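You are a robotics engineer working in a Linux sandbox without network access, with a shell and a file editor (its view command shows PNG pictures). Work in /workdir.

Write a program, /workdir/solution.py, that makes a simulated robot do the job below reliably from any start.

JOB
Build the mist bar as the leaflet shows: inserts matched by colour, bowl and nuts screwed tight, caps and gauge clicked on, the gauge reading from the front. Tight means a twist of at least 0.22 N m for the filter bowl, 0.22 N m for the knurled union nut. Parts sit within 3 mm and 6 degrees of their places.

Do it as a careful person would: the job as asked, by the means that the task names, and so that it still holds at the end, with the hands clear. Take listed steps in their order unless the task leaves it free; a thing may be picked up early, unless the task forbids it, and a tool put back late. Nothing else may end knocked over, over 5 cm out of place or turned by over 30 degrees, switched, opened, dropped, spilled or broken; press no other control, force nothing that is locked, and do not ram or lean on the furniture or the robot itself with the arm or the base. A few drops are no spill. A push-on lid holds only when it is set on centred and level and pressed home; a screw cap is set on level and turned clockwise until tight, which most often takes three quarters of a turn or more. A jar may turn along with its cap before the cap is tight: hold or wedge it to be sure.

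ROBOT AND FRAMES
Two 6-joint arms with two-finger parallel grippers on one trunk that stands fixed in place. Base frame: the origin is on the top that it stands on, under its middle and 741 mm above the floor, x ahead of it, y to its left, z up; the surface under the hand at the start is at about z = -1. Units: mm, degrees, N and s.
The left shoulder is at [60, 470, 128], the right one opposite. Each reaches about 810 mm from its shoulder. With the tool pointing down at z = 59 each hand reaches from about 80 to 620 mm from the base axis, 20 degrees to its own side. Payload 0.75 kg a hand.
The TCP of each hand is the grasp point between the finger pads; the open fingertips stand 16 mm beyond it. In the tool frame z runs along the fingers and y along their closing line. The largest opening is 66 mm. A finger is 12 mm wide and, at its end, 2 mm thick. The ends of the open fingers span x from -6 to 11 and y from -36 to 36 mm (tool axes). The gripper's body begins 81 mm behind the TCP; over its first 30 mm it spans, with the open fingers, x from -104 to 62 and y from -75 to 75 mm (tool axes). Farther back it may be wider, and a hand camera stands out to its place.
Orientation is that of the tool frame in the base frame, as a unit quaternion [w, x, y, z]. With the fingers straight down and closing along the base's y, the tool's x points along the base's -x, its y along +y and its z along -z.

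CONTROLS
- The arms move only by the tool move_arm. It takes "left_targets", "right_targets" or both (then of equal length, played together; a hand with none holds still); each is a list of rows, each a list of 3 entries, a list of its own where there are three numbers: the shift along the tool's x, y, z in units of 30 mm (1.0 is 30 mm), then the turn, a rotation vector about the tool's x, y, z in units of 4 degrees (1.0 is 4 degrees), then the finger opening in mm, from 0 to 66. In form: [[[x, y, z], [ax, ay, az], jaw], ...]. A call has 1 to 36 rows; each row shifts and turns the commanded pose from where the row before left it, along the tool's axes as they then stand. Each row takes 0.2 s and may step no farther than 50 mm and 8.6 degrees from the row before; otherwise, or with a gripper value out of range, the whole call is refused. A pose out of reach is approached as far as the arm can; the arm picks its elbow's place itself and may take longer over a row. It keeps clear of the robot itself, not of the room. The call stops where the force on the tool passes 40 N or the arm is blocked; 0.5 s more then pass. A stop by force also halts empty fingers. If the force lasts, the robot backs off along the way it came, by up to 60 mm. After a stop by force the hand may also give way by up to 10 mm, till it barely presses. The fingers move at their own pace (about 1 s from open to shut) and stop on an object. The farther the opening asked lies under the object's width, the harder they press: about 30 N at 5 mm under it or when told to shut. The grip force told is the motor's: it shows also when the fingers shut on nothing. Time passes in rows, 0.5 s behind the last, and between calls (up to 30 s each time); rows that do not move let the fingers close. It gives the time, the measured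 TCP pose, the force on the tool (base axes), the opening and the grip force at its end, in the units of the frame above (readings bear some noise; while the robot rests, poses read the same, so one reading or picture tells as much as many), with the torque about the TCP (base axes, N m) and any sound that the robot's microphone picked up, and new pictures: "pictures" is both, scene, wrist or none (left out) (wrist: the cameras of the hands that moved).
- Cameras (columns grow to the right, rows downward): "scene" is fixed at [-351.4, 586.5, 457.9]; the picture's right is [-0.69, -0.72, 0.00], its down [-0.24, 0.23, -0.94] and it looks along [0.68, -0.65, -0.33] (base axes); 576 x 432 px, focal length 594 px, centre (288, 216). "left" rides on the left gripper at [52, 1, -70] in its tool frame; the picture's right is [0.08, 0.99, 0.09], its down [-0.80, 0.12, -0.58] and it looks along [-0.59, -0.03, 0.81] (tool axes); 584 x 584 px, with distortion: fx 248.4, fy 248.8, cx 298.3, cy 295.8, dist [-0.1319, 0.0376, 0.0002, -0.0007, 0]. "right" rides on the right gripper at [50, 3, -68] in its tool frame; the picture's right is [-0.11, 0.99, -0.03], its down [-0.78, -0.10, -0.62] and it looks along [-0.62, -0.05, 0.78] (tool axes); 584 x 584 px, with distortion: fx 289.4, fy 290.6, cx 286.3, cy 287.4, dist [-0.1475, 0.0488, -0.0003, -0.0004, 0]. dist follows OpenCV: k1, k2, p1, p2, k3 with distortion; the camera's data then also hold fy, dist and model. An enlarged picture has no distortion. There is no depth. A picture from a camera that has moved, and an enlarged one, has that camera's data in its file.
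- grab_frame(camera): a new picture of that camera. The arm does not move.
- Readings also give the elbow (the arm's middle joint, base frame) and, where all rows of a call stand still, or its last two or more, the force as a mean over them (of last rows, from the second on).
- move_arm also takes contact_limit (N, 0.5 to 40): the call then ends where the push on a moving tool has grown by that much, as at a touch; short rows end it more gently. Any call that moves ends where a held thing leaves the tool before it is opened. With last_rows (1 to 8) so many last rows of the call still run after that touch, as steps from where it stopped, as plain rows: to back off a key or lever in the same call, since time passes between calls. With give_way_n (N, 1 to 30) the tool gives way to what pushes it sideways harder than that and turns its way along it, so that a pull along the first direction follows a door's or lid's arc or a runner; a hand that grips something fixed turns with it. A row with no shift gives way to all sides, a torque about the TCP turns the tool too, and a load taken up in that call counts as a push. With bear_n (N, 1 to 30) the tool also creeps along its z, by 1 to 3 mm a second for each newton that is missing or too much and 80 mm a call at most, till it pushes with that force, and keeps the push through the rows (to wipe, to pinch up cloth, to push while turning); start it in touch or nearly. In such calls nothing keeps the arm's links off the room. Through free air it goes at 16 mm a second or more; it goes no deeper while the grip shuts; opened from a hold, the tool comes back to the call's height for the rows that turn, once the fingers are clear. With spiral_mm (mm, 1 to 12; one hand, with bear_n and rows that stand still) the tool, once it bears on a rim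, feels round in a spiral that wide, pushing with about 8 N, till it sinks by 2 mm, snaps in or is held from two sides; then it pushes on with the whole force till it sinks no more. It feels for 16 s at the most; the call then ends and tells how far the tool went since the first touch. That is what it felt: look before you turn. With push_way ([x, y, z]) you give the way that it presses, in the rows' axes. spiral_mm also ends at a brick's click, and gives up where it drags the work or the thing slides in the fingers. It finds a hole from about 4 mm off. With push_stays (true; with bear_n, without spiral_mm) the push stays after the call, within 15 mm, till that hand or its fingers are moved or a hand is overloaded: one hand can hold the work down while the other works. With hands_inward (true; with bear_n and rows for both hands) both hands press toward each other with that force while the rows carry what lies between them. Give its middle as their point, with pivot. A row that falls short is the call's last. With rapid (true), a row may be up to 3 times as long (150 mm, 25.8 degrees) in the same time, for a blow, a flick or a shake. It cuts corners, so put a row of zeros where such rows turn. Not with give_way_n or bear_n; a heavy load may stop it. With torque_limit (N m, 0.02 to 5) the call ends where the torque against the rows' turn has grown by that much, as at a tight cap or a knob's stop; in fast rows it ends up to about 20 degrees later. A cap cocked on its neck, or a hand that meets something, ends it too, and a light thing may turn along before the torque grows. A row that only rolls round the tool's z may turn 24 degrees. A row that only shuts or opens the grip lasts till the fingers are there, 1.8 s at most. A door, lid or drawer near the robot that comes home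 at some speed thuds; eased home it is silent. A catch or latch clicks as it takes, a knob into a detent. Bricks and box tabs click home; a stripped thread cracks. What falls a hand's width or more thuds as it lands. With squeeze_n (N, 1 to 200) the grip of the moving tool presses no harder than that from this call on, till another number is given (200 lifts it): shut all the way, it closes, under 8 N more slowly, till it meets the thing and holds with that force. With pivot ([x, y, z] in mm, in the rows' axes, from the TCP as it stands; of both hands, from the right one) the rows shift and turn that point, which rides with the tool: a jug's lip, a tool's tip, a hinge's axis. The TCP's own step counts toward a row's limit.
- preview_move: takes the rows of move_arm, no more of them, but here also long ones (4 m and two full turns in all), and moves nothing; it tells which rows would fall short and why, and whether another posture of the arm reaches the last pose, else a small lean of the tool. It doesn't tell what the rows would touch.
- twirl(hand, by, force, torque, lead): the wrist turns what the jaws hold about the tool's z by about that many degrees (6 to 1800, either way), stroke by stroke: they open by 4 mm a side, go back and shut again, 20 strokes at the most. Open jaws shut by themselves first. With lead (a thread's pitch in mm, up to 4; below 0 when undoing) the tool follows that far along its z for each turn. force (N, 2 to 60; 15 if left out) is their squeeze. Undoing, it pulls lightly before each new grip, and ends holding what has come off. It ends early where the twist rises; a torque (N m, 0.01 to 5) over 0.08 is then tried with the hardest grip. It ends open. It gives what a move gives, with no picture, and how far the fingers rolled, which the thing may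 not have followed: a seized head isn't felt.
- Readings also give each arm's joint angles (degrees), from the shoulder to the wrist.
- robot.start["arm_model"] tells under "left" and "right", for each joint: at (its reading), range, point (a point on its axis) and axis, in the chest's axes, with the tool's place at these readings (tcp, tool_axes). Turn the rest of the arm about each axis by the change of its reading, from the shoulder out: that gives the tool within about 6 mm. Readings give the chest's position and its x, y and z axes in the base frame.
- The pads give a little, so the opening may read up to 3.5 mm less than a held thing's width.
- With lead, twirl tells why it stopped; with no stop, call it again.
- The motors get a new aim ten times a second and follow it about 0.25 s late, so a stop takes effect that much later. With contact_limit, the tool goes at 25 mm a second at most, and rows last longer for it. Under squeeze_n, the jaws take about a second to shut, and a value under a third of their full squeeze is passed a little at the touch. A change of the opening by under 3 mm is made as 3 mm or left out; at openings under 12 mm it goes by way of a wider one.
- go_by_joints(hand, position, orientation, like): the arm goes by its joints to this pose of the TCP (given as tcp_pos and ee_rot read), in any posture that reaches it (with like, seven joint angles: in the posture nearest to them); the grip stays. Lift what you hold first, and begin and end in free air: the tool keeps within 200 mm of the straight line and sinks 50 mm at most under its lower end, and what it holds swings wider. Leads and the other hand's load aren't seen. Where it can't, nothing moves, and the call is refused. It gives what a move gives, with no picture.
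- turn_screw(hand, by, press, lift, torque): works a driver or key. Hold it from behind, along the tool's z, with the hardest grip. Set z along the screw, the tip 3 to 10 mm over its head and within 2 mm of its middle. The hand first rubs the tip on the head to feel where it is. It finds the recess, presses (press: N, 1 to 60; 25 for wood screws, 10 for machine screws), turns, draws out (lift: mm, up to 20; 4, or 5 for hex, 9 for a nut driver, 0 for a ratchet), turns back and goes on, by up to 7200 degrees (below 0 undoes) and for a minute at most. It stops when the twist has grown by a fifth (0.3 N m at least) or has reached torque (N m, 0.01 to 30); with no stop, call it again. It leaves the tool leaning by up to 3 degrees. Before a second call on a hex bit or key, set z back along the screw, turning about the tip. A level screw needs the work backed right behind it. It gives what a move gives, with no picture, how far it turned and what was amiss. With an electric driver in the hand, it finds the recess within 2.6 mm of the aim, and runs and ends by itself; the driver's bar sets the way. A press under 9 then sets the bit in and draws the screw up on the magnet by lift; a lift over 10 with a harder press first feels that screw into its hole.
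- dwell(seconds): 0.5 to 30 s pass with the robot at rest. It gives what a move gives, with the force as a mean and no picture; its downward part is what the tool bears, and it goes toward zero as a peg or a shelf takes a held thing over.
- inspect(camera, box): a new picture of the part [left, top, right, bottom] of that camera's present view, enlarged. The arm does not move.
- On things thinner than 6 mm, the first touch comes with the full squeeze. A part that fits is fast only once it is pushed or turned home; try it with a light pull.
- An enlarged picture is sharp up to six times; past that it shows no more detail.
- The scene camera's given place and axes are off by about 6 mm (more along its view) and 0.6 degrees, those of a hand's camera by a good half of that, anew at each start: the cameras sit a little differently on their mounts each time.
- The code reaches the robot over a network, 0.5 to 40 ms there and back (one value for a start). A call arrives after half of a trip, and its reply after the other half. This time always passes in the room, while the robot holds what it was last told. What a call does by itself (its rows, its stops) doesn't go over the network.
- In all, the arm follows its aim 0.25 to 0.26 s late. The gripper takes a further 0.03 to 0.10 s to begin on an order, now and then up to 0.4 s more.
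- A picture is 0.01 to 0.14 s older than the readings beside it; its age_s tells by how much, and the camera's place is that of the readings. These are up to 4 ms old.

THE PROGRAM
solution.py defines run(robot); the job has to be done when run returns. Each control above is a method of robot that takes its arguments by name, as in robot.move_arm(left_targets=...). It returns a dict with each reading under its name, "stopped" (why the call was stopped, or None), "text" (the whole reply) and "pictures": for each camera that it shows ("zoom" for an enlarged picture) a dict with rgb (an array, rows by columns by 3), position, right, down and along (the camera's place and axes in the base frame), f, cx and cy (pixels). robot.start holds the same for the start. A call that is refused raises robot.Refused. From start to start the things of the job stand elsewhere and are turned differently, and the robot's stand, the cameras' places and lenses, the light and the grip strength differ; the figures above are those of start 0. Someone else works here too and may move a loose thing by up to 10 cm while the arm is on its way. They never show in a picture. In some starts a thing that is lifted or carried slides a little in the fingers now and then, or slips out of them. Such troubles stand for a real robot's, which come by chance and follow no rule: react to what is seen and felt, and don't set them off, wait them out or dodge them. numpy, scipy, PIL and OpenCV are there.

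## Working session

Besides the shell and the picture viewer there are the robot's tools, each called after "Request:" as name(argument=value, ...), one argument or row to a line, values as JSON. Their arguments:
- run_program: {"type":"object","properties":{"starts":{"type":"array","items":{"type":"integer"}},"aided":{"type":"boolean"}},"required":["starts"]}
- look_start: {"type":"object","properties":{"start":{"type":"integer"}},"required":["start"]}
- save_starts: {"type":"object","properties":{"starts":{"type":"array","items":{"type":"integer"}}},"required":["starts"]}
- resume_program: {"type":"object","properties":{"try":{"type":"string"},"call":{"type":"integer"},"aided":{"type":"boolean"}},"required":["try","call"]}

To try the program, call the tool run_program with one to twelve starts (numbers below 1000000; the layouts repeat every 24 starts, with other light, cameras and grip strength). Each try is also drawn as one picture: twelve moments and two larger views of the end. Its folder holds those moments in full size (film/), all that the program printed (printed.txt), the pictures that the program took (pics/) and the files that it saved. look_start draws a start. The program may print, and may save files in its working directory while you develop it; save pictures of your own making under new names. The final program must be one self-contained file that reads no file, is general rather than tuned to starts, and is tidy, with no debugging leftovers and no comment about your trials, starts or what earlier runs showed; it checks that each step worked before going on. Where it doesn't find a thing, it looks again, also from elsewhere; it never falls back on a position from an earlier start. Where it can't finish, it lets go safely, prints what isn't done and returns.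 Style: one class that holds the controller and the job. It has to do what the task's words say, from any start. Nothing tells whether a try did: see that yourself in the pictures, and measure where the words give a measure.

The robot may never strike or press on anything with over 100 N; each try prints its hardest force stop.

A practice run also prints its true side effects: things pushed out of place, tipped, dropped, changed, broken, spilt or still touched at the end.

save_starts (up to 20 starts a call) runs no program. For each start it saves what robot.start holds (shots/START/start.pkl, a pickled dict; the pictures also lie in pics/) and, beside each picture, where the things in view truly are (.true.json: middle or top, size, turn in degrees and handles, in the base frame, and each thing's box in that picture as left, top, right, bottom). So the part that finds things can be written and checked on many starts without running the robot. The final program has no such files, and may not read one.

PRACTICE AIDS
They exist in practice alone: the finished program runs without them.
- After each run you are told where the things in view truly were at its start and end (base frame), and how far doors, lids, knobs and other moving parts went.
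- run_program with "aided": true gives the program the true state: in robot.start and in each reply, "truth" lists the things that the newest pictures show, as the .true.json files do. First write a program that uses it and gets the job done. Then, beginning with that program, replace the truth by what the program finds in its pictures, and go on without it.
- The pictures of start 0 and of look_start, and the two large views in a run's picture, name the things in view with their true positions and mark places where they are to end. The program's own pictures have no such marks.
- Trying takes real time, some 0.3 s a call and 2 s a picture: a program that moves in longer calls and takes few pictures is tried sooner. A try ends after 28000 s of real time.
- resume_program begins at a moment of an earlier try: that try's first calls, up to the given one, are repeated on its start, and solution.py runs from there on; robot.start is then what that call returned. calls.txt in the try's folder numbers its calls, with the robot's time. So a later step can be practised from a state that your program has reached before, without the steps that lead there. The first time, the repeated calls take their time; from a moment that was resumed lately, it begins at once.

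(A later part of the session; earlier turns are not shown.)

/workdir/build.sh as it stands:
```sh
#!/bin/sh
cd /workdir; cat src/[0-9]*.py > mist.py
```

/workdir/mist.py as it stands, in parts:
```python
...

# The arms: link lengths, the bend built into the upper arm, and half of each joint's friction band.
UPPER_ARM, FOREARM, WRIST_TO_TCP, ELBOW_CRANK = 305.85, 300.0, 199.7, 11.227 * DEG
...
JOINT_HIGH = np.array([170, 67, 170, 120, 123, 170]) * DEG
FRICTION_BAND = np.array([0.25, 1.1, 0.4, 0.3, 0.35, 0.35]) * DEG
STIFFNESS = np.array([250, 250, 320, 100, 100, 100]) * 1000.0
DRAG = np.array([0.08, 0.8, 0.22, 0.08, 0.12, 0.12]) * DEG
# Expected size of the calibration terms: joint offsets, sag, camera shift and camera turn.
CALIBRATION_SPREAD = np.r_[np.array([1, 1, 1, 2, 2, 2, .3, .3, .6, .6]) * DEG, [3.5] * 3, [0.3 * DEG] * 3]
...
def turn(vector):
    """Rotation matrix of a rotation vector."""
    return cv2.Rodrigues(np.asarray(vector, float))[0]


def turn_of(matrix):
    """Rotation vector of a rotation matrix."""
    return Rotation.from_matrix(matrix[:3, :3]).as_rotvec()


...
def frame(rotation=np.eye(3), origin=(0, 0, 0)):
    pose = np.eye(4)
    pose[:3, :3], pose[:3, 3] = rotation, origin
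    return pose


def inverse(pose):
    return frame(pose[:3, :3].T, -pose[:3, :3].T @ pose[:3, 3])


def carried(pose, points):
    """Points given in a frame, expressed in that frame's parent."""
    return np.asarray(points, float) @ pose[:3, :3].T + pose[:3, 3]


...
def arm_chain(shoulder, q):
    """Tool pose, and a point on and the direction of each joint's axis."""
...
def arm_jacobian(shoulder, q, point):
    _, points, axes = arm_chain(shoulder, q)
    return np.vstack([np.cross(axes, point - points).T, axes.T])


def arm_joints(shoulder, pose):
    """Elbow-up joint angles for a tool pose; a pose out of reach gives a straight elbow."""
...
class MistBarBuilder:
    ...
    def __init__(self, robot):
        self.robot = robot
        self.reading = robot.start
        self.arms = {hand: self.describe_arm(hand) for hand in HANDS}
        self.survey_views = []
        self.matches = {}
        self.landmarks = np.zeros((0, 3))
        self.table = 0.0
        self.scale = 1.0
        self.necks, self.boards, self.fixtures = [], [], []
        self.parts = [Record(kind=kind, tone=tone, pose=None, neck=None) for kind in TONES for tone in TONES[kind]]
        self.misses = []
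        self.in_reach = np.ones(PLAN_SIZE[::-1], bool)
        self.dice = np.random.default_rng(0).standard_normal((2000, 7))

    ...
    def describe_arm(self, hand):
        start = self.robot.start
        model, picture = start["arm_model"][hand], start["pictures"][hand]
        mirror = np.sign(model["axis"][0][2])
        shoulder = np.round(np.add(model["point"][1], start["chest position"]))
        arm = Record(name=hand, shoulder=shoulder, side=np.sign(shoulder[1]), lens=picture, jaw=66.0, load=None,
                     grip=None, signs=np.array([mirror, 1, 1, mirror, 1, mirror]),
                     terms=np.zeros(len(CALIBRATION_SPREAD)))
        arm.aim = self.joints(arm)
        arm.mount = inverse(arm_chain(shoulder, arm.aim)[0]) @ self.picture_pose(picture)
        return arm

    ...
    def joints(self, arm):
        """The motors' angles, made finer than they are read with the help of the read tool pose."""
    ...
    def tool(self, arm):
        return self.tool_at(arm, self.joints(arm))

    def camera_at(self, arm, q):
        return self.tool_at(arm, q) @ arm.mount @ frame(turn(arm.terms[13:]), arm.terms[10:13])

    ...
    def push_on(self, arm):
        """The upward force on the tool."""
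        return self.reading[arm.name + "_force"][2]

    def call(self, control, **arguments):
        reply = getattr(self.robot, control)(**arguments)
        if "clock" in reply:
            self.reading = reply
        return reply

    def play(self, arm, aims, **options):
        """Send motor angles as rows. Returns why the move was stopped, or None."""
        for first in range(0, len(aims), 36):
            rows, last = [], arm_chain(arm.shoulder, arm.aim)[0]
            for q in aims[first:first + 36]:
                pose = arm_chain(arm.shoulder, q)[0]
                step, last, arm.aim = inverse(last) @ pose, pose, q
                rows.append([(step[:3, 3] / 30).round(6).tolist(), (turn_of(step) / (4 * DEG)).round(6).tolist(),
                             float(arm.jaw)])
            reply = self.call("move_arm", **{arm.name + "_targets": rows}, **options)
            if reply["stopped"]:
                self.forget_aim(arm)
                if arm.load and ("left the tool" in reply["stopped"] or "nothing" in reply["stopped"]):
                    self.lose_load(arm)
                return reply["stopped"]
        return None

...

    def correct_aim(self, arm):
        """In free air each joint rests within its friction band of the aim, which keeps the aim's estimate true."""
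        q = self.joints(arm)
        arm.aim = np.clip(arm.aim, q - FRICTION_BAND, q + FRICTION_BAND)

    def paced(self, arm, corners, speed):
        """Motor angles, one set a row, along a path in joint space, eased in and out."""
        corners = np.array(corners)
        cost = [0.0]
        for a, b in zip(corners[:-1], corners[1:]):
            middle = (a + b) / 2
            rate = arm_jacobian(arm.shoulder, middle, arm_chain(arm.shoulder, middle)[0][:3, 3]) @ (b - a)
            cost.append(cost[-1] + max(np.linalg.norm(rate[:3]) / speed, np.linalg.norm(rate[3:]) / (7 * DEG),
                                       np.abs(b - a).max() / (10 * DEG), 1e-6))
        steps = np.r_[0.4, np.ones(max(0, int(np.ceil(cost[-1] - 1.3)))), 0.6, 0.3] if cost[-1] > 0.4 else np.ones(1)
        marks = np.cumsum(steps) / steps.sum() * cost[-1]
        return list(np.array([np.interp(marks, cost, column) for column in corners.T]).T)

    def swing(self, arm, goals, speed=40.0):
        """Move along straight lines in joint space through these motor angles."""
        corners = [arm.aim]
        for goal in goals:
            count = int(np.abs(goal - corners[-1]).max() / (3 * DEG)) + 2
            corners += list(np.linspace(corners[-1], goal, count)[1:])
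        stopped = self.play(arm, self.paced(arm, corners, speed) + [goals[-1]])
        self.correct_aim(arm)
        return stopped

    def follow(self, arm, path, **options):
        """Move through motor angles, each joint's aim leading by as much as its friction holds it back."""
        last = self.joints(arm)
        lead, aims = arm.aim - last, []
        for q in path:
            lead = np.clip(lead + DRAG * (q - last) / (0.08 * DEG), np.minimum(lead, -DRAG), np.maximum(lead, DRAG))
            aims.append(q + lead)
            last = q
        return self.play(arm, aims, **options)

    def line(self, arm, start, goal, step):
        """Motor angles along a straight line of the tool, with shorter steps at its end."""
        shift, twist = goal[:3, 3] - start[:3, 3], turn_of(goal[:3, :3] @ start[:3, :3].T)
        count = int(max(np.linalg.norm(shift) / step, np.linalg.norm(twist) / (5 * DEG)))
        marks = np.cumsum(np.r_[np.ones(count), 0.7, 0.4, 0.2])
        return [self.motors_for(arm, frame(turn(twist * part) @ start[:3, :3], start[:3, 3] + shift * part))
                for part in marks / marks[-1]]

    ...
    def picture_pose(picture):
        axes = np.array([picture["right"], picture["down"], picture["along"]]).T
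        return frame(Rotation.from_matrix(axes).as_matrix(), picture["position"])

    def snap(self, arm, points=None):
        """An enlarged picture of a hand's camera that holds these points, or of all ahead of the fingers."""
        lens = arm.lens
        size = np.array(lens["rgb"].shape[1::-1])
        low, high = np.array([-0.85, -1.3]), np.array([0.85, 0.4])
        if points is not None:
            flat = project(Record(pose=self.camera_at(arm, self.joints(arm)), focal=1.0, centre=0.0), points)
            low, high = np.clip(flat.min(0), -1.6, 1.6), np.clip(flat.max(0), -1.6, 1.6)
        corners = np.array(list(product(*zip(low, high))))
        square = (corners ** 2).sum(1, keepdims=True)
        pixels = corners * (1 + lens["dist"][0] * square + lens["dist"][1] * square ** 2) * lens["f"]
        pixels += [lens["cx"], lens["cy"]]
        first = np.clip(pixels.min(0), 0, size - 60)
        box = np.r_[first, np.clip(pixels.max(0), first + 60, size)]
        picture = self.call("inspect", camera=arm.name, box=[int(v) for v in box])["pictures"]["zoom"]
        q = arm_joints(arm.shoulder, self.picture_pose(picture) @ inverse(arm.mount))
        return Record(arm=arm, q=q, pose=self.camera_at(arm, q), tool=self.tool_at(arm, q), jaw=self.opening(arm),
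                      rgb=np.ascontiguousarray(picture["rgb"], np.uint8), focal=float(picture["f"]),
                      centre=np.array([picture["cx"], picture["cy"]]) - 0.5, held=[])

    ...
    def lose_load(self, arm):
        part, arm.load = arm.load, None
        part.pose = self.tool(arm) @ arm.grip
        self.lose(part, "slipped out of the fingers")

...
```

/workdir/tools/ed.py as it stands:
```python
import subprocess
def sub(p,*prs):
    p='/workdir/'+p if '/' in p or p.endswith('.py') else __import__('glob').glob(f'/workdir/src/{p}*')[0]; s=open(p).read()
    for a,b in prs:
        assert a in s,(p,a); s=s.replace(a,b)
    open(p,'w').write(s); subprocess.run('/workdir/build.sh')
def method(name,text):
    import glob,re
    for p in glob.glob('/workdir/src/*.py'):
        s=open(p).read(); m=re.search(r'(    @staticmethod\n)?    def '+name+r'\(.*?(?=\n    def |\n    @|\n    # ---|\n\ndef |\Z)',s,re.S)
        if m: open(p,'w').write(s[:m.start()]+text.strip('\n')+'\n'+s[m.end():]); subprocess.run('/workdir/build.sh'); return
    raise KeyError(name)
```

```bash
cd /workdir && cp -r src state/src_034
python - <<'E'
import sys; sys.path.insert(0,'tools')
from ed import *
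sub('00',("""# The arms: link lengths, the bend built into the upper arm, and half of each joint's friction band.""","""# The arms: link lengths, the bend built into the upper arm, and the joints with their ranges and stiffness."""),
("""FRICTION_BAND = np.array([0.25, 1.1, 0.4, 0.3, 0.35, 0.35]) * DEG
""",""),
("""DRAG = np.array([0.08, 0.8, 0.22, 0.08, 0.12, 0.12]) * DEG
""","""# How far friction keeps each joint behind its aim, and how the shoulder's friction and droop grow with its burden.
FRICTION = np.array([0.15, 0.7, 0.45, 0.12, 0.21, 0.09]) * DEG
BURDEN_FRICTION, BURDEN_DROOP = 0.47 * DEG, 0.8 * DEG
"""))
method('play','''
    @staticmethod
    def burden(arm, q):
        """For each joint, how much more of the arm's weight it bears than with the arm drawn in."""
        lever = np.linalg.norm((carried(arm_chain(arm.shoulder, q)[0], (0, 0, -110)) - arm.shoulder)[:2])
        return np.eye(6)[1] * (lever / 300 - 0.75)

    def friction(self, arm, q):
        return FRICTION + BURDEN_FRICTION * self.burden(arm, q)

    def rows_for(self, arm, aims):
        """The rows of move_arm that lead from the present aim through these, with steps that are too long split up."""
        poses = [arm_chain(arm.shoulder, q - BURDEN_DROOP * self.burden(arm, q))[0] for q in [arm.aim, *aims]]
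        rows = []
        for last, pose in zip(poses, poses[1:]):
            shift, twist = carried(inverse(last), pose[:3, 3]), turn_of(inverse(last) @ pose)
            count = int(max(np.linalg.norm(shift) / 49, np.linalg.norm(twist) / (8.5 * DEG))) + 1
            rows += [[(turn(-twist * k / count) @ shift / count / 30).round(6).tolist(),
                      (twist / count / (4 * DEG)).round(6).tolist(), float(arm.jaw)] for k in range(count)]
        return rows

    def play(self, arm, aims, free=True, **options):
        """Aim the motors at these angles in turn. Returns why the move was stopped, or None.

        In free air each joint ends within its friction of the aim, which keeps the aim's estimate true.
        """
        rows, start, expected = self.rows_for(arm, aims), self.tool(arm), self.joints(arm)
        for first in range(0, len(rows), 36):
            stopped = self.call("move_arm", **{arm.name + "_targets": rows[first:first + 36]}, **options)["stopped"]
            if stopped:
                self.forget_aims()
                if arm.load and "left the tool" in stopped:
                    self.lose_load(arm)
                return stopped
        for aim in aims:
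            band = self.friction(arm, aim)
            expected = np.clip(expected, aim - band, aim + band)
        trust = np.interp(np.linalg.norm(self.tool(arm)[:3, 3] - start[:3, 3]), (0, 100), (0.3, 0.7))
        arm.aim = aims[-1] + free * trust * (self.joints(arm) - expected)
        return None
''')
method('forget_aim','''
    def forget_aims(self):
        """At the start and after a stop, the arms are commanded to where they stand."""
        for arm in self.arms.values():
            arm.aim = self.joints(arm) + BURDEN_DROOP * self.burden(arm, self.joints(arm))
''')
method('correct_aim','')
method('swing','''
    def swing(self, arm, goals, speed=40.0):
        """Move along straight lines in joint space through these motor angles."""
        corners = [self.joints(arm)]
        for goal in goals:
            count = int(np.abs(goal - corners[-1]).max() / (3 * DEG)) + 2
            corners += list(np.linspace(corners[-1], goal, count)[1:])
        self.follow(arm, self.paced(arm, corners, speed) + [goals[-1]])
''')
method('follow','''
    def follow(self, arm, path, **options):
        """Move through motor angles, each joint's aim leading by as much as its friction holds it back.
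        Returns whether a limit among the options ended the move."""
        last = self.joints(arm)
        lead, aims = arm.aim - last, []
        for q in path:
            band = self.friction(arm, q)
            lead = np.clip(lead + band * (q - last) / (0.08 * DEG), -band, band)
            aims += [q + lead] if aims or len(path) == 1 else [last + lead, q + lead]
            last = q
        stopped = aims and self.play(arm, aims, **options)
        if stopped and not options:
            raise RuntimeError(f"the {arm.name} arm was stopped")
        return bool(stopped)
''')
method('glide','''
    def glide(self, arm, goal, step=15.0):
        self.follow(arm, self.line(arm, self.tool(arm), goal, step))
''')
method('settle','''
    def settle(self, arm, goal, point=(0, 0, 0), across=0.6, along=1.5, tries=8):
        """Nudge the joints till a point that rides with the tool is where the goal pose has it.
        Gives up where the arm doesn't follow, rather than lean on what holds it."""
        tolerance, strain = np.array([across, across, along] + [1.2 * DEG] * 3), np.zeros(3)
        for tries_left in range(tries, -1, -1):
            q, pose = self.joints(arm), self.tool(arm)
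            miss = carried(goal, point) - carried(pose, point)
            error = np.r_[miss, turn_of(goal[:3, :3] @ pose[:3, :3].T)] / tolerance
            if max(np.hypot(*error[:2]), *np.abs(error[2:])) < 1:
                return True
            strain += miss * (tries_left < tries)
            if not tries_left or self.push_on(arm) > 22 or np.linalg.norm(strain) > 20:
                return False
            slope = arm_jacobian(arm.shoulder, q, carried(pose, point)) / tolerance[:, None] * DEG
            self.follow(arm, [q + np.linalg.solve(slope.T @ slope + 0.2 * np.eye(6), slope.T @ error) * DEG])
''')
sub('30',("""        self.arms = {hand: self.describe_arm(hand) for hand in HANDS}
""","""        self.arms = {hand: self.describe_arm(hand) for hand in HANDS}
        self.forget_aims()
"""),("""        arm.aim = self.joints(arm)
        arm.mount = inverse(arm_chain(shoulder, arm.aim)[0]) @ self.picture_pose(picture)
""","""        axes = Rotation.from_matrix(np.array([picture["right"], picture["down"], picture["along"]]).T).as_matrix()
        arm.mount = inverse(arm_chain(shoulder, self.joints(arm))[0]) @ frame(axes, picture["position"])
"""),("        lens = arm.lens\n","        lens, q = arm.lens, self.joints(arm)\n"),("self.camera_at(arm, self.joints(arm))","self.camera_at(arm, q)"),
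("        q = arm_joints(arm.shoulder, self.picture_pose(picture) @ inverse(arm.mount))\n",""),("\n\n\n    def paced","\n\n    def paced"))
method('picture_pose','')
sub('30',("\n\n\n\n    def snap","\n\n    def snap"))
E
grep -n "correct_aim\|DRAG\|forget_aim\|picture_pose\|swing(" src/*; sed -n '/def paced/,-3p' src/30* 2>/dev/null | head -0; grep -n -B4 "def paced" src/30*; cat src/40*
```

```text
src/30_motion.py:10:        self.forget_aims()
src/30_motion.py:118:                self.forget_aims()
src/30_motion.py:129:    def forget_aims(self):
src/30_motion.py:148:    def swing(self, arm, goals, speed=40.0):
src/60_search.py:227:            self.swing(arm, [self.reachable(arm, self.raised(self.tool(arm), TRAVEL_HEIGHT)), self.parking(arm)])
src/60_search.py:232:                    self.swing(arm, [self.reachable(arm, self.outlook(arm, *outlook))])
src/60_search.py:234:                self.swing(arm, [self.parking(arm)])
src/70_plan.py:68:        stopped = self.swing(arm, best[1])
src/80_handle.py:134:        lead = np.clip(np.clip(arm.aim - self.joints(arm), -DRAG, DRAG) + DRAG * downward, -DRAG, DRAG)
src/80_handle.py:179:        self.correct_aim(arm)
src/80_handle.py:334:            self.correct_aim(arm)
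131-        for arm in self.arms.values():
132-            arm.aim = self.joints(arm) + BURDEN_DROOP * self.burden(arm, self.joints(arm))
133-
134-
135:    def paced(self, arm, corners, speed):

    # ------------------------------------------------------------------ calibration

    @staticmethod
    def find_features(view):
        grey = cv2.cvtColor(view.rgb, cv2.COLOR_RGB2GRAY)
        lit = cv2.erode((cv2.GaussianBlur(grey, (0, 0), 2) > 30).astype(np.uint8), np.ones((9, 9), np.uint8))
        keys, codes = cv2.SIFT_create(1200, contrastThreshold=0.012).detectAndCompute(grey, lit)
        view.spots = np.array([key.pt for key in keys]).reshape(-1, 2) - 0.25
        view.codes = np.sqrt(codes / codes.sum(1, keepdims=True)) if keys else np.zeros((0, 128), np.float32)

    @staticmethod
    def match_features(a, b):
        """Index pairs of features that look alike in two views and like no other."""
        if min(len(a.codes), len(b.codes)) < 10:
            return np.zeros((0, 2), int)
        likeness = a.codes @ b.codes.T
        own, best = np.arange(len(likeness)), likeness.argmax(1)
        top = likeness[own, best]
        mutual = likeness.max(0)[best] <= top
        likeness[own, best] = 0
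        return np.c_[own, best][mutual & (1 - top < 0.6 * (1 - likeness.max(1)))]

    def link_features(self, tolerance):
        """Chain the matches that agree with the views' poses. Returns points and their sightings."""
        views = self.survey_views
        first = np.cumsum([0] + [len(view.spots) for view in views])
        ray = np.vstack([rays(view, view.spots) for view in views])
        flat = np.vstack([(view.spots - view.centre) / view.focal for view in views])
        eye = np.array([view.pose[:3, 3] for view in views])
        links = []
        for (i, j), pairs in self.matches.items():
            pairs = pairs + first[[i, j]]
            normal = unit(np.cross(eye[j] - eye[i], ray[pairs[:, 0]]))
            pairs = pairs[np.abs((normal * ray[pairs[:, 1]]).sum(1)) < tolerance]
            pairs = pairs[np.linalg.norm(flat[pairs[:, 0]] - flat[pairs[:, 1]], axis=1) > 0.02]
            if tolerance > DEG:
                if len(pairs) < 12:
                    continue
                good = cv2.findEssentialMat(flat[pairs[:, 0]], flat[pairs[:, 1]], np.eye(3), cv2.RANSAC,
                                            0.99, 0.004, 100)[1]
                pairs = pairs[good.ravel() > 0] if good is not None and good.sum() >= 12 else pairs[:0]
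            links.append(pairs)
        links = np.vstack(links)
        label = connected_components(coo_matrix((np.ones(len(links)), links.T), (len(ray), len(ray))), False)[1]
        owner = np.repeat(np.arange(len(views)), np.diff(first))
        linked = np.unique(links)
        linked = linked[np.argsort(label[linked], kind="stable")]
        points, sightings = [], []
        for track in np.split(linked, np.flatnonzero(np.diff(label[linked])) + 1):
            if len(set(owner[track])) < len(track) or (ray[track] @ ray[track].T).min() > np.cos(9 * DEG):
                continue
            point = crossing(eye[owner[track]], ray[track])
            agree = (unit(point - eye[owner[track]]) * ray[track]).sum(1).min() > np.cos(1.5 * tolerance)
            if agree and np.linalg.norm(point) < 1500:
                sightings += [(owner[k], len(points), *flat[k]) for k in track]
                points.append(point)
        return np.array(points), np.array(sightings)

    def set_terms(self, terms):
        """Take these calibration terms for both arms and give the survey's camera poses under them."""
        for arm, own in zip(self.arms.values(), terms.reshape(2, -1)):
            arm.terms = own.copy()
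        for view in self.survey_views:
            view.pose, view.tool = self.camera_at(view.arm, view.q), self.tool_at(view.arm, view.q)
        return np.array([view.pose for view in self.survey_views])

    def adjust_bundle(self, points, sightings, blur):
        """Least squares over the calibration terms and the points; blur is the first tolerance in pixels."""
        seen_by, seen = sightings[:, :2].astype(int).T
        spread = np.tile(CALIBRATION_SPREAD, 2)
        terms = np.concatenate([arm.terms for arm in self.arms.values()])
        count, focal = len(self.survey_views), 330.0
        for step in range(14):
            if step % 5 == 0:
                back = np.linalg.inv(self.set_terms(terms))
                nudges = np.array([back @ self.set_terms(terms + nudge) for nudge in np.diag(spread) * 1e-4])
                effect = nudges[:, :, [0, 1, 2, 2, 0, 1], [3, 3, 3, 1, 2, 0]].reshape(len(terms), -1).T / spread * 1e4
            poses = self.set_terms(terms)[seen_by]
            local = np.einsum("nji,nj->ni", poses[:, :3, :3], points[seen] - poses[:, :3, 3])
            depth = np.maximum(local[:, 2:], 20)
            miss = (local[:, :2] / depth - sightings[:, 2:]) * focal
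            error = np.linalg.norm(miss, axis=1)
            tolerance = max(0.7, blur * 0.6 ** step)
            weight = 1 / np.hypot(tolerance, error) / np.hypot(1, error / (3 * tolerance))
            slope = np.concatenate([np.tile(np.eye(2), (len(local), 1, 1)), -(local[:, :2] / depth)[..., None]], 2)
            slope *= (focal * weight / depth[:, 0])[:, None, None]
            by_pose = np.concatenate([-slope, np.cross(slope, local[:, None])], 2)
            by_point = slope @ poses[:, :3, :3].transpose(0, 2, 1)
            miss *= weight[:, None]
            pose_block, pose_pull = np.zeros((count, 6, 6)), np.zeros((count, 6))
            point_block, point_pull = np.tile(1e-4 * np.eye(3), (len(points), 1, 1)), np.zeros((len(points), 3))
            np.add.at(pose_block, seen_by, by_pose.transpose(0, 2, 1) @ by_pose)
            np.add.at(pose_pull, seen_by, np.einsum("nij,ni->nj", by_pose, miss))
            np.add.at(point_block, seen, by_point.transpose(0, 2, 1) @ by_point)
            np.add.at(point_pull, seen, np.einsum("nij,ni->nj", by_point, miss))
            mixed = np.zeros((len(points), 3, count, 6))
            mixed[seen, :, seen_by] = by_point.transpose(0, 2, 1) @ by_pose
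            mixed = (mixed.reshape(-1, 6 * count) @ effect).reshape(len(points), 3, -1)
            ease = np.linalg.inv(point_block)
            eased = (ease @ mixed).reshape(-1, len(terms))
            normal = effect.T @ block_diag(*pose_block) @ effect - mixed.reshape(eased.shape).T @ eased
            pull = effect.T @ pose_pull.ravel() - eased.T @ point_pull.ravel()
            change = -np.linalg.solve(normal + np.diag(25 / spread ** 2), pull + 25 * terms / spread ** 2)
            terms = terms + change
            points = points - np.einsum("nij,nj->ni", ease, point_pull + mixed @ change)
        self.set_terms(terms)
        self.landmarks = points[np.bincount(seen, error < 1.2, len(points)) >= 3]
        return float(np.median(error))

    def calibrate(self):
        """Find the joints' offsets and the cameras' true mounts from the survey's pictures."""
        views = self.survey_views
        rough = not self.matches
        for view in views:
            if not hasattr(view, "codes"):
                self.find_features(view)
        middles = [on_level(view, np.array(view.rgb.shape[1::-1]) / 2, self.table) for view in views]
        for i, j in combinations(range(len(views)), 2):
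            if (i, j) not in self.matches and np.linalg.norm(middles[i] - middles[j]) < 480:
                self.matches[i, j] = self.match_features(views[i], views[j])
        if rough:
            self.adjust_bundle(*self.link_features(10 * DEG), 30.0)
        return self.adjust_bundle(*self.link_features(0.6 * DEG), 3.0)
```

```bash
cd /workdir && wc -l src/* && cat src/00_head.py src/07_bench.py
```

```text
   58 src/00_head.py
   19 src/05_shapes.py
   44 src/07_bench.py
  111 src/10_math.py
   84 src/20_shape.py
  228 src/30_motion.py
  124 src/40_calib.py
  132 src/50_outline.py
  262 src/60_search.py
  196 src/70_plan.py
  346 src/80_handle.py
   76 src/90_job.py
 1680 total
"""Builds the mist bar of the leaflet with two soft arms and their hand cameras.

The arms first calibrate themselves from overlapping pictures of the bench. Every part is a
body of revolution: it is spotted by colour, located by fitting its outline to the pictures,
measured again between the fingers, fitted, and checked in place before the next one is taken.
Lengths are in mm and angles in radians unless a name says otherwise.
"""
from collections import Counter
from functools import lru_cache
from itertools import combinations, permutations, product
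from types import SimpleNamespace as Record

import cv2
import numpy as np
from scipy.linalg import block_diag
from scipy.sparse import coo_matrix
from scipy.sparse.csgraph import connected_components, dijkstra
from scipy.spatial import Delaunay, cKDTree
from scipy.spatial.transform import Rotation

cv2.setNumThreads(1)

DEG = np.pi / 180
UP = np.array([0.0, 0.0, 1.0])
HANDS = ("left", "right")

# The arms: link lengths, the bend built into the upper arm, and the joints with their ranges and stiffness.
UPPER_ARM, FOREARM, WRIST_TO_TCP, ELBOW_CRANK = 305.85, 300.0, 199.7, 11.227 * DEG
JOINTS = [0, 1, 3, 4, 5, 6]
JOINT_LOW = np.array([-170, -95, 24, -120, 14, -170]) * DEG
JOINT_HIGH = np.array([170, 67, 170, 120, 123, 170]) * DEG
STIFFNESS = np.array([250, 250, 320, 100, 100, 100]) * 1000.0
# How far friction keeps each joint behind its aim, and how the shoulder's friction and droop grow with its burden.
FRICTION = np.array([0.15, 0.7, 0.45, 0.12, 0.21, 0.09]) * DEG
BURDEN_FRICTION, BURDEN_DROOP = 0.47 * DEG, 0.8 * DEG
# Expected size of the calibration terms: joint offsets, sag, camera shift and camera turn.
CALIBRATION_SPREAD = np.r_[np.array([1, 1, 1, 2, 2, 2, .3, .3, .6, .6]) * DEG, [3.5] * 3, [0.3 * DEG] * 3]

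# Views from above everything on the bench: bearing (toward the other arm), radius, and in degrees
# the hand's roll, its lean outward and its lean sideways.
TRAVEL_HEIGHT = 335.0
SURVEY = [(-20, 330, 0, 0, 0), (5, 250, 120, 0, 0), (15, 470, -25, 18, 0), (30, 380, -110, 0, 15),
          (40, 300, 20, -10, -15), (48, 520, 0, 22, 0), (60, 440, 100, 5, 0), (70, 400, -50, 0, -12),
          (78, 470, 10, 12, 10), (95, 250, 40, 0, 0), (125, 260, -20, 8, 0)]

# A finger in sections along the tool's z: its back and front (x), and its inner and outer face beyond the opening.
FINGER = [(16, -0.5, 9, 0, 1.5), (0, -7, 13, 1.3, 8), (-20, -15, 17, 3, 17), (-37, -22, 21, 4.5, 24),
          (-55, -27, 30, 6, 27)]
# The rest of the hand, as boxes in the tool frame.
HAND_BOXES = [((-35, -75, -112), (33, 75, -80)), ((-112, -24, -140), (-35, 24, -92)), ((33, -10, -93), (62, 10, -70)),
              ((-35, -30, -220), (25, 30, -110))]
HAND_CORNERS = np.array([list(product(*zip(*box))) for box in HAND_BOXES])
# The robot's own parts on the bench, as profiles: the base of each arm, and that of the leaning mast between them.
ARM_BASE = [(120, 0), (110, 12), (70, 12), (70, 60), (55, 62), (50, 220)]
MAST_BASE, MAST_LEAN = [(56, 0), (54, 56), (43, 58), (43, 112), (22, 114)], 0.4
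SPINS = np.arange(36) * 10 * DEG
# Half the cells of a scan across an outline, and the fit's score from which a part counts as seen.
SCAN, SURE = 24, 0.28

# The tilts in degrees at which a part can rest, the height at which it shows best when it stands, and its tones.
RESTS = {"seal": (0,), "screen": (0, 90), "bowl": (0, 88, 180), "insert": (0, 74, 108), "riser": (0, 92),
         "nut": (0, 90, 180), "cap": (0, 90), "gauge": (0, 52, 90, 180)}
TELLTALE = {"seal": 7, "screen": 58, "bowl": 40, "insert": 15, "riser": 52, "nut": 17, "cap": 15, "gauge": 37}
TONES = {"seal": ["red"], "screen": ["white"], "bowl": ["blue"], "insert": ["blue", "red", "green"],
         "riser": ["white"] * 3, "nut": ["dark"] * 3, "cap": ["yellow"] * 3, "gauge": ["white"]}

# The bar, with x from the filter toward the outlets and its front toward -y: its necks, and boxes that hold it.
NECKS = [("filter", 0), ("socket", 67.5), ("port", 129.5), ("port", 191), ("port", 252.5)]
BAR_BOXES = [((-27, -18, 0), (277, 18, 45)), ((-60, -11, 12), (292, 11, 36)), ((28, -39, 0), (46, 39, 6)),
             ((213, -39, 0), (231, 39, 6)), ((28, -21, 0), (46, 21, 48)), ((213, -21, 0), (231, 21, 48))]
BOARD_SIZES, BOARD_TOP, HOLDER_TOP = [(220, 190), (170, 170)], 10.0, 19.0

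# The plan of the bench on which pictures are compared: the size of a cell, its corner and its cells along x and y.
CELL, PLAN_CORNER, PLAN_SIZE = 2.5, np.array([-350.0, -750.0]), (480, 600)

# How a part is held and fitted. pinch: the grip's height over its foot; aside: the grip's distance from its axis;
# meets: the heights of its foot where it passes onto something; seat: that height at the end, and tight: after
# screwing; squeeze and push: forces in N; pad: the opening with which the fingertips can press on its top.
HANDLING = {
    "seal": Record(pinch=8.6, aside=21.95, width=4.9, squeeze=15, meets=[69], seat=49, tight=None, push=20, pad=43),
    "screen": Record(pinch=42, aside=0, width=24.4, squeeze=15, meets=[75], seat=50, tight=None, push=12, pad=20),
    "bowl": Record(pinch=40, aside=0, width=44.8, squeeze=200, meets=[110, 69], seat=63.5, tight=56.6, push=3, pad=0),
    "insert": Record(pinch=20.5, aside=0, width=11.8, squeeze=25, meets=[63], seat=51.5, tight=None, push=8, pad=0),
    "riser": Record(pinch=40, aside=0, width=16.8, squeeze=25, meets=[79], seat=65, tight=None, push=8, pad=0),
    "nut": Record(pinch=10.5, aside=0, width=30.8, squeeze=200, meets=[135, 110, 68], seat=60, tight=54.3, push=3, pad=24),
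    "cap": Record(pinch=7.5, aside=0, width=18, squeeze=200, meets=[135], seat=124.2, tight=None, push=10, pad=0),
    "gauge": Record(pinch=28, aside=0, width=40, squeeze=200, meets=[63], seat=52, tight=None, push=14, pad=34),
}
# The seal is let go just over the lip of its neck, and pressed down from there.
SEAL_RELEASE = 66.5
GENTLE = 3
CLICKING = ("cap", "gauge")
PITCH = 2.0
TIGHT_TORQUE = 0.22
# Seen from above, the needle at rest points this far from the bar's x when the gauge reads from the front.
NEEDLE = -135 * DEG
# The angles in degrees between the hand and a part's axis: for fitting it, and for turning it over on the bench.
FITTING_TILTS = [0, 10, -10, 20, -20]
TURNING_TILTS = [38, -38, 48, -48, 60, -60, 90, -90, 135, -135]
# Sideways steps with which a part that catches on an edge is tried again.
NUDGES = np.array([(0, 0, 0), (0, 0, 0), (1, 0, 0), (-0.5, 0.9, 0), (-0.5, -0.9, 0), (-1.7, 0, 0), (0.9, 1.5, 0),
                   (0.9, -1.5, 0)])
```

```bash
cd /workdir && cat src/30_motion.py
```

```text
class MistBarBuilder:
    """The controller of the two arms and the job that it does."""

    def __init__(self, robot):
        self.robot = robot
        self.reading = robot.start
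        self.arms = {hand: self.describe_arm(hand) for hand in HANDS}
        self.forget_aims()
        self.survey_views = []
        self.matches = {}
        self.landmarks = np.zeros((0, 3))
        self.table = 0.0
        self.scale = 1.0
        self.necks, self.boards, self.fixtures = [], [], []
        self.parts = [Record(kind=kind, tone=tone, pose=None, neck=None) for kind in TONES for tone in TONES[kind]]
        self.misses = []
        self.in_reach = np.ones(PLAN_SIZE[::-1], bool)
        self.dice = np.random.default_rng(0).standard_normal((2000, 7))

    # ------------------------------------------------------------------ arms

    def describe_arm(self, hand):
        start = self.robot.start
        model, picture = start["arm_model"][hand], start["pictures"][hand]
        mirror = np.sign(model["axis"][0][2])
        shoulder = np.round(np.add(model["point"][1], start["chest position"]))
        arm = Record(name=hand, shoulder=shoulder, side=np.sign(shoulder[1]), lens=picture, jaw=66.0, load=None,
                     grip=None, signs=np.array([mirror, 1, 1, mirror, 1, mirror]),
                     terms=np.zeros(len(CALIBRATION_SPREAD)))
        axes = Rotation.from_matrix(np.array([picture["right"], picture["down"], picture["along"]]).T).as_matrix()
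        arm.mount = inverse(arm_chain(shoulder, self.joints(arm))[0]) @ frame(axes, picture["position"])
        return arm

    def other(self, arm):
        return self.arms["left" if arm.name == "right" else "right"]

    def joints(self, arm):
        """The motors' angles, made finer than they are read with the help of the read tool pose."""
        q = np.array(self.reading[arm.name + "_joint angles"])[JOINTS] * DEG * arm.signs
        rotation = Rotation.from_quat(np.roll(self.reading[arm.name + "_ee_rot"], -1)).as_matrix()
        pose = arm_chain(arm.shoulder, q)[0]
        error = np.r_[self.reading[arm.name + "_tcp_pos"] - pose[:3, 3], turn_of(rotation @ pose[:3, :3].T)]
        weight = np.array([1 / 70] * 3 + [1] * 3)
        jacobian = arm_jacobian(arm.shoulder, q, pose[:3, 3]) * weight[:, None]
        return q + np.linalg.solve(jacobian.T @ jacobian + np.eye(6), jacobian.T @ (error * weight))

    @staticmethod
    def joint_error(arm, q):
        """How far the links stand from the motors' angles: fixed offsets and sag under their weight."""
        pose, points, axes = arm_chain(arm.shoulder, q)
        reach = pose[:3, 3] - 110 * pose[:3, 2] - points[1:5]
        lever = (axes[1:5, 0] * reach[:, 1] - axes[1:5, 1] * reach[:, 0]) / 300
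        return arm.terms[:6] + np.r_[0, arm.terms[6:10] * lever, 0]

    def tool_at(self, arm, q):
        """The true tool pose at these motor angles."""
        return arm_chain(arm.shoulder, q + self.joint_error(arm, q))[0]

    def tool(self, arm):
        return self.tool_at(arm, self.joints(arm))

    def camera_at(self, arm, q):
        return self.tool_at(arm, q) @ arm.mount @ frame(turn(arm.terms[13:]), arm.terms[10:13])

    def motors_for(self, arm, pose):
        """Motor angles that truly bring the tool to a pose."""
        q = arm_joints(arm.shoulder, pose)
        return q - self.joint_error(arm, q - arm.terms[:6])

    @staticmethod
    def in_range(q, margin=0.0):
        return bool(np.all(q > JOINT_LOW + margin) and np.all(q < JOINT_HIGH - margin))

    def opening(self, arm):
        return self.reading[arm.name + "_opening"]

    def push_on(self, arm):
        """The upward force on the tool."""
        return self.reading[arm.name + "_force"][2]

    def call(self, control, **arguments):
        reply = getattr(self.robot, control)(**arguments)
        if "clock" in reply:
            self.reading = reply
        return reply

    @staticmethod
    def burden(arm, q):
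        """For each joint, how much more of the arm's weight it bears than with the arm drawn in."""
        lever = np.linalg.norm((carried(arm_chain(arm.shoulder, q)[0], (0, 0, -110)) - arm.shoulder)[:2])
        return np.eye(6)[1] * (lever / 300 - 0.75)

    def friction(self, arm, q):
        return FRICTION + BURDEN_FRICTION * self.burden(arm, q)

    def rows_for(self, arm, aims):
        """The rows of move_arm that lead from the present aim through these, with steps that are too long split up."""
        poses = [arm_chain(arm.shoulder, q - BURDEN_DROOP * self.burden(arm, q))[0] for q in [arm.aim, *aims]]
        rows = []
        for last, pose in zip(poses, poses[1:]):
            shift, twist = carried(inverse(last), pose[:3, 3]), turn_of(inverse(last) @ pose)
            count = int(max(np.linalg.norm(shift) / 49, np.linalg.norm(twist) / (8.5 * DEG))) + 1
            rows += [[(turn(-twist * k / count) @ shift / count / 30).round(6).tolist(),
                      (twist / count / (4 * DEG)).round(6).tolist(), float(arm.jaw)] for k in range(count)]
        return rows

    def play(self, arm, aims, free=True, **options):
        """Aim the motors at these angles in turn. Returns why the move was stopped, or None.

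        In free air each joint ends within its friction of the aim, which keeps the aim's estimate true.
        """
        rows, start, expected = self.rows_for(arm, aims), self.tool(arm), self.joints(arm)
        for first in range(0, len(rows), 36):
            stopped = self.call("move_arm", **{arm.name + "_targets": rows[first:first + 36]}, **options)["stopped"]
            if stopped:
                self.forget_aims()
                if arm.load and "left the tool" in stopped:
                    self.lose_load(arm)
                return stopped
        for aim in aims:
            band = self.friction(arm, aim)
            expected = np.clip(expected, aim - band, aim + band)
        trust = np.interp(np.linalg.norm(self.tool(arm)[:3, 3] - start[:3, 3]), (0, 100), (0.3, 0.7))
        arm.aim = aims[-1] + free * trust * (self.joints(arm) - expected)
        return None

    def forget_aims(self):
        """At the start and after a stop, the arms are commanded to where they stand."""
        for arm in self.arms.values():
            arm.aim = self.joints(arm) + BURDEN_DROOP * self.burden(arm, self.joints(arm))


    def paced(self, arm, corners, speed):
        """Motor angles, one set a row, along a path in joint space, eased in and out."""
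        corners = np.array(corners)
        cost = [0.0]
        for a, b in zip(corners[:-1], corners[1:]):
            middle = (a + b) / 2
            rate = arm_jacobian(arm.shoulder, middle, arm_chain(arm.shoulder, middle)[0][:3, 3]) @ (b - a)
            cost.append(cost[-1] + max(np.linalg.norm(rate[:3]) / speed, np.linalg.norm(rate[3:]) / (7 * DEG),
                                       np.abs(b - a).max() / (10 * DEG), 1e-6))
        steps = np.r_[0.4, np.ones(max(0, int(np.ceil(cost[-1] - 1.3)))), 0.6, 0.3] if cost[-1] > 0.4 else np.ones(1)
        marks = np.cumsum(steps) / steps.sum() * cost[-1]
        return list(np.array([np.interp(marks, cost, column) for column in corners.T]).T)

    def swing(self, arm, goals, speed=40.0):
        """Move along straight lines in joint space through these motor angles."""
        corners = [self.joints(arm)]
        for goal in goals:
            count = int(np.abs(goal - corners[-1]).max() / (3 * DEG)) + 2
            corners += list(np.linspace(corners[-1], goal, count)[1:])
        self.follow(arm, self.paced(arm, corners, speed) + [goals[-1]])

    def follow(self, arm, path, **options):
        """Move through motor angles, each joint's aim leading by as much as its friction holds it back.
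        Returns whether a limit among the options ended the move."""
        last = self.joints(arm)
        lead, aims = arm.aim - last, []
        for q in path:
            band = self.friction(arm, q)
            lead = np.clip(lead + band * (q - last) / (0.08 * DEG), -band, band)
            aims += [q + lead] if aims or len(path) == 1 else [last + lead, q + lead]
            last = q
        stopped = aims and self.play(arm, aims, **options)
        if stopped and not options:
            raise RuntimeError(f"the {arm.name} arm was stopped")
        return bool(stopped)

    def line(self, arm, start, goal, step):
        """Motor angles along a straight line of the tool, with shorter steps at its end."""
        shift, twist = goal[:3, 3] - start[:3, 3], turn_of(goal[:3, :3] @ start[:3, :3].T)
        count = int(max(np.linalg.norm(shift) / step, np.linalg.norm(twist) / (5 * DEG)))
        marks = np.cumsum(np.r_[np.ones(count), 0.7, 0.4, 0.2])
        return [self.motors_for(arm, frame(turn(twist * part) @ start[:3, :3], start[:3, 3] + shift * part))
                for part in marks / marks[-1]]

    def glide(self, arm, goal, step=15.0):
        self.follow(arm, self.line(arm, self.tool(arm), goal, step))

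    def settle(self, arm, goal, point=(0, 0, 0), across=0.6, along=1.5, tries=8):
        """Nudge the joints till a point that rides with the tool is where the goal pose has it.
        Gives up where the arm doesn't follow, rather than lean on what holds it."""
        tolerance, strain = np.array([across, across, along] + [1.2 * DEG] * 3), np.zeros(3)
        for tries_left in range(tries, -1, -1):
            q, pose = self.joints(arm), self.tool(arm)
            miss = carried(goal, point) - carried(pose, point)
            error = np.r_[miss, turn_of(goal[:3, :3] @ pose[:3, :3].T)] / tolerance
            if max(np.hypot(*error[:2]), *np.abs(error[2:])) < 1:
                return True
            strain += miss * (tries_left < tries)
            if not tries_left or self.push_on(arm) > 22 or np.linalg.norm(strain) > 20:
                return False
            slope = arm_jacobian(arm.shoulder, q, carried(pose, point)) / tolerance[:, None] * DEG
            self.follow(arm, [q + np.linalg.solve(slope.T @ slope + 0.2 * np.eye(6), slope.T @ error) * DEG])

    def set_jaw(self, arm, opening, **options):
        arm.jaw = float(np.clip(opening, 0, 66))
        return self.play(arm, [arm.aim] * 3, **options)

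    @staticmethod
    def outlook(arm, bearing, radius, roll, lean, sway, height=TRAVEL_HEIGHT):
        """A tool pose over the bench, given as in SURVEY."""
        heading = about_z(-arm.side * bearing * DEG)
        rotation = heading @ about_y(np.pi - lean * DEG) @ turn([sway * DEG, 0, 0]) @ about_z(-arm.side * roll * DEG)
        return frame(rotation, np.r_[arm.shoulder[:2], height] + heading[:, 0] * radius)

    # ------------------------------------------------------------------ pictures

    def snap(self, arm, points=None):
        """An enlarged picture of a hand's camera that holds these points, or of all ahead of the fingers."""
        lens, q = arm.lens, self.joints(arm)
        size = np.array(lens["rgb"].shape[1::-1])
        low, high = np.array([-0.85, -1.3]), np.array([0.85, 0.4])
        if points is not None:
            flat = project(Record(pose=self.camera_at(arm, q), focal=1.0, centre=0.0), points)
            low, high = np.clip(flat.min(0), -1.6, 1.6), np.clip(flat.max(0), -1.6, 1.6)
        corners = np.array(list(product(*zip(low, high))))
        square = (corners ** 2).sum(1, keepdims=True)
        pixels = corners * (1 + lens["dist"][0] * square + lens["dist"][1] * square ** 2) * lens["f"]
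        pixels += [lens["cx"], lens["cy"]]
        first = np.clip(pixels.min(0), 0, size - 60)
        box = np.r_[first, np.clip(pixels.max(0), first + 60, size)]
        picture = self.call("inspect", camera=arm.name, box=[int(v) for v in box])["pictures"]["zoom"]
        return Record(arm=arm, q=q, pose=self.camera_at(arm, q), tool=self.tool_at(arm, q), jaw=self.opening(arm),
                      rgb=np.ascontiguousarray(picture["rgb"], np.uint8), focal=float(picture["f"]),
                      centre=np.array([picture["cx"], picture["cy"]]) - 0.5, held=[])
```

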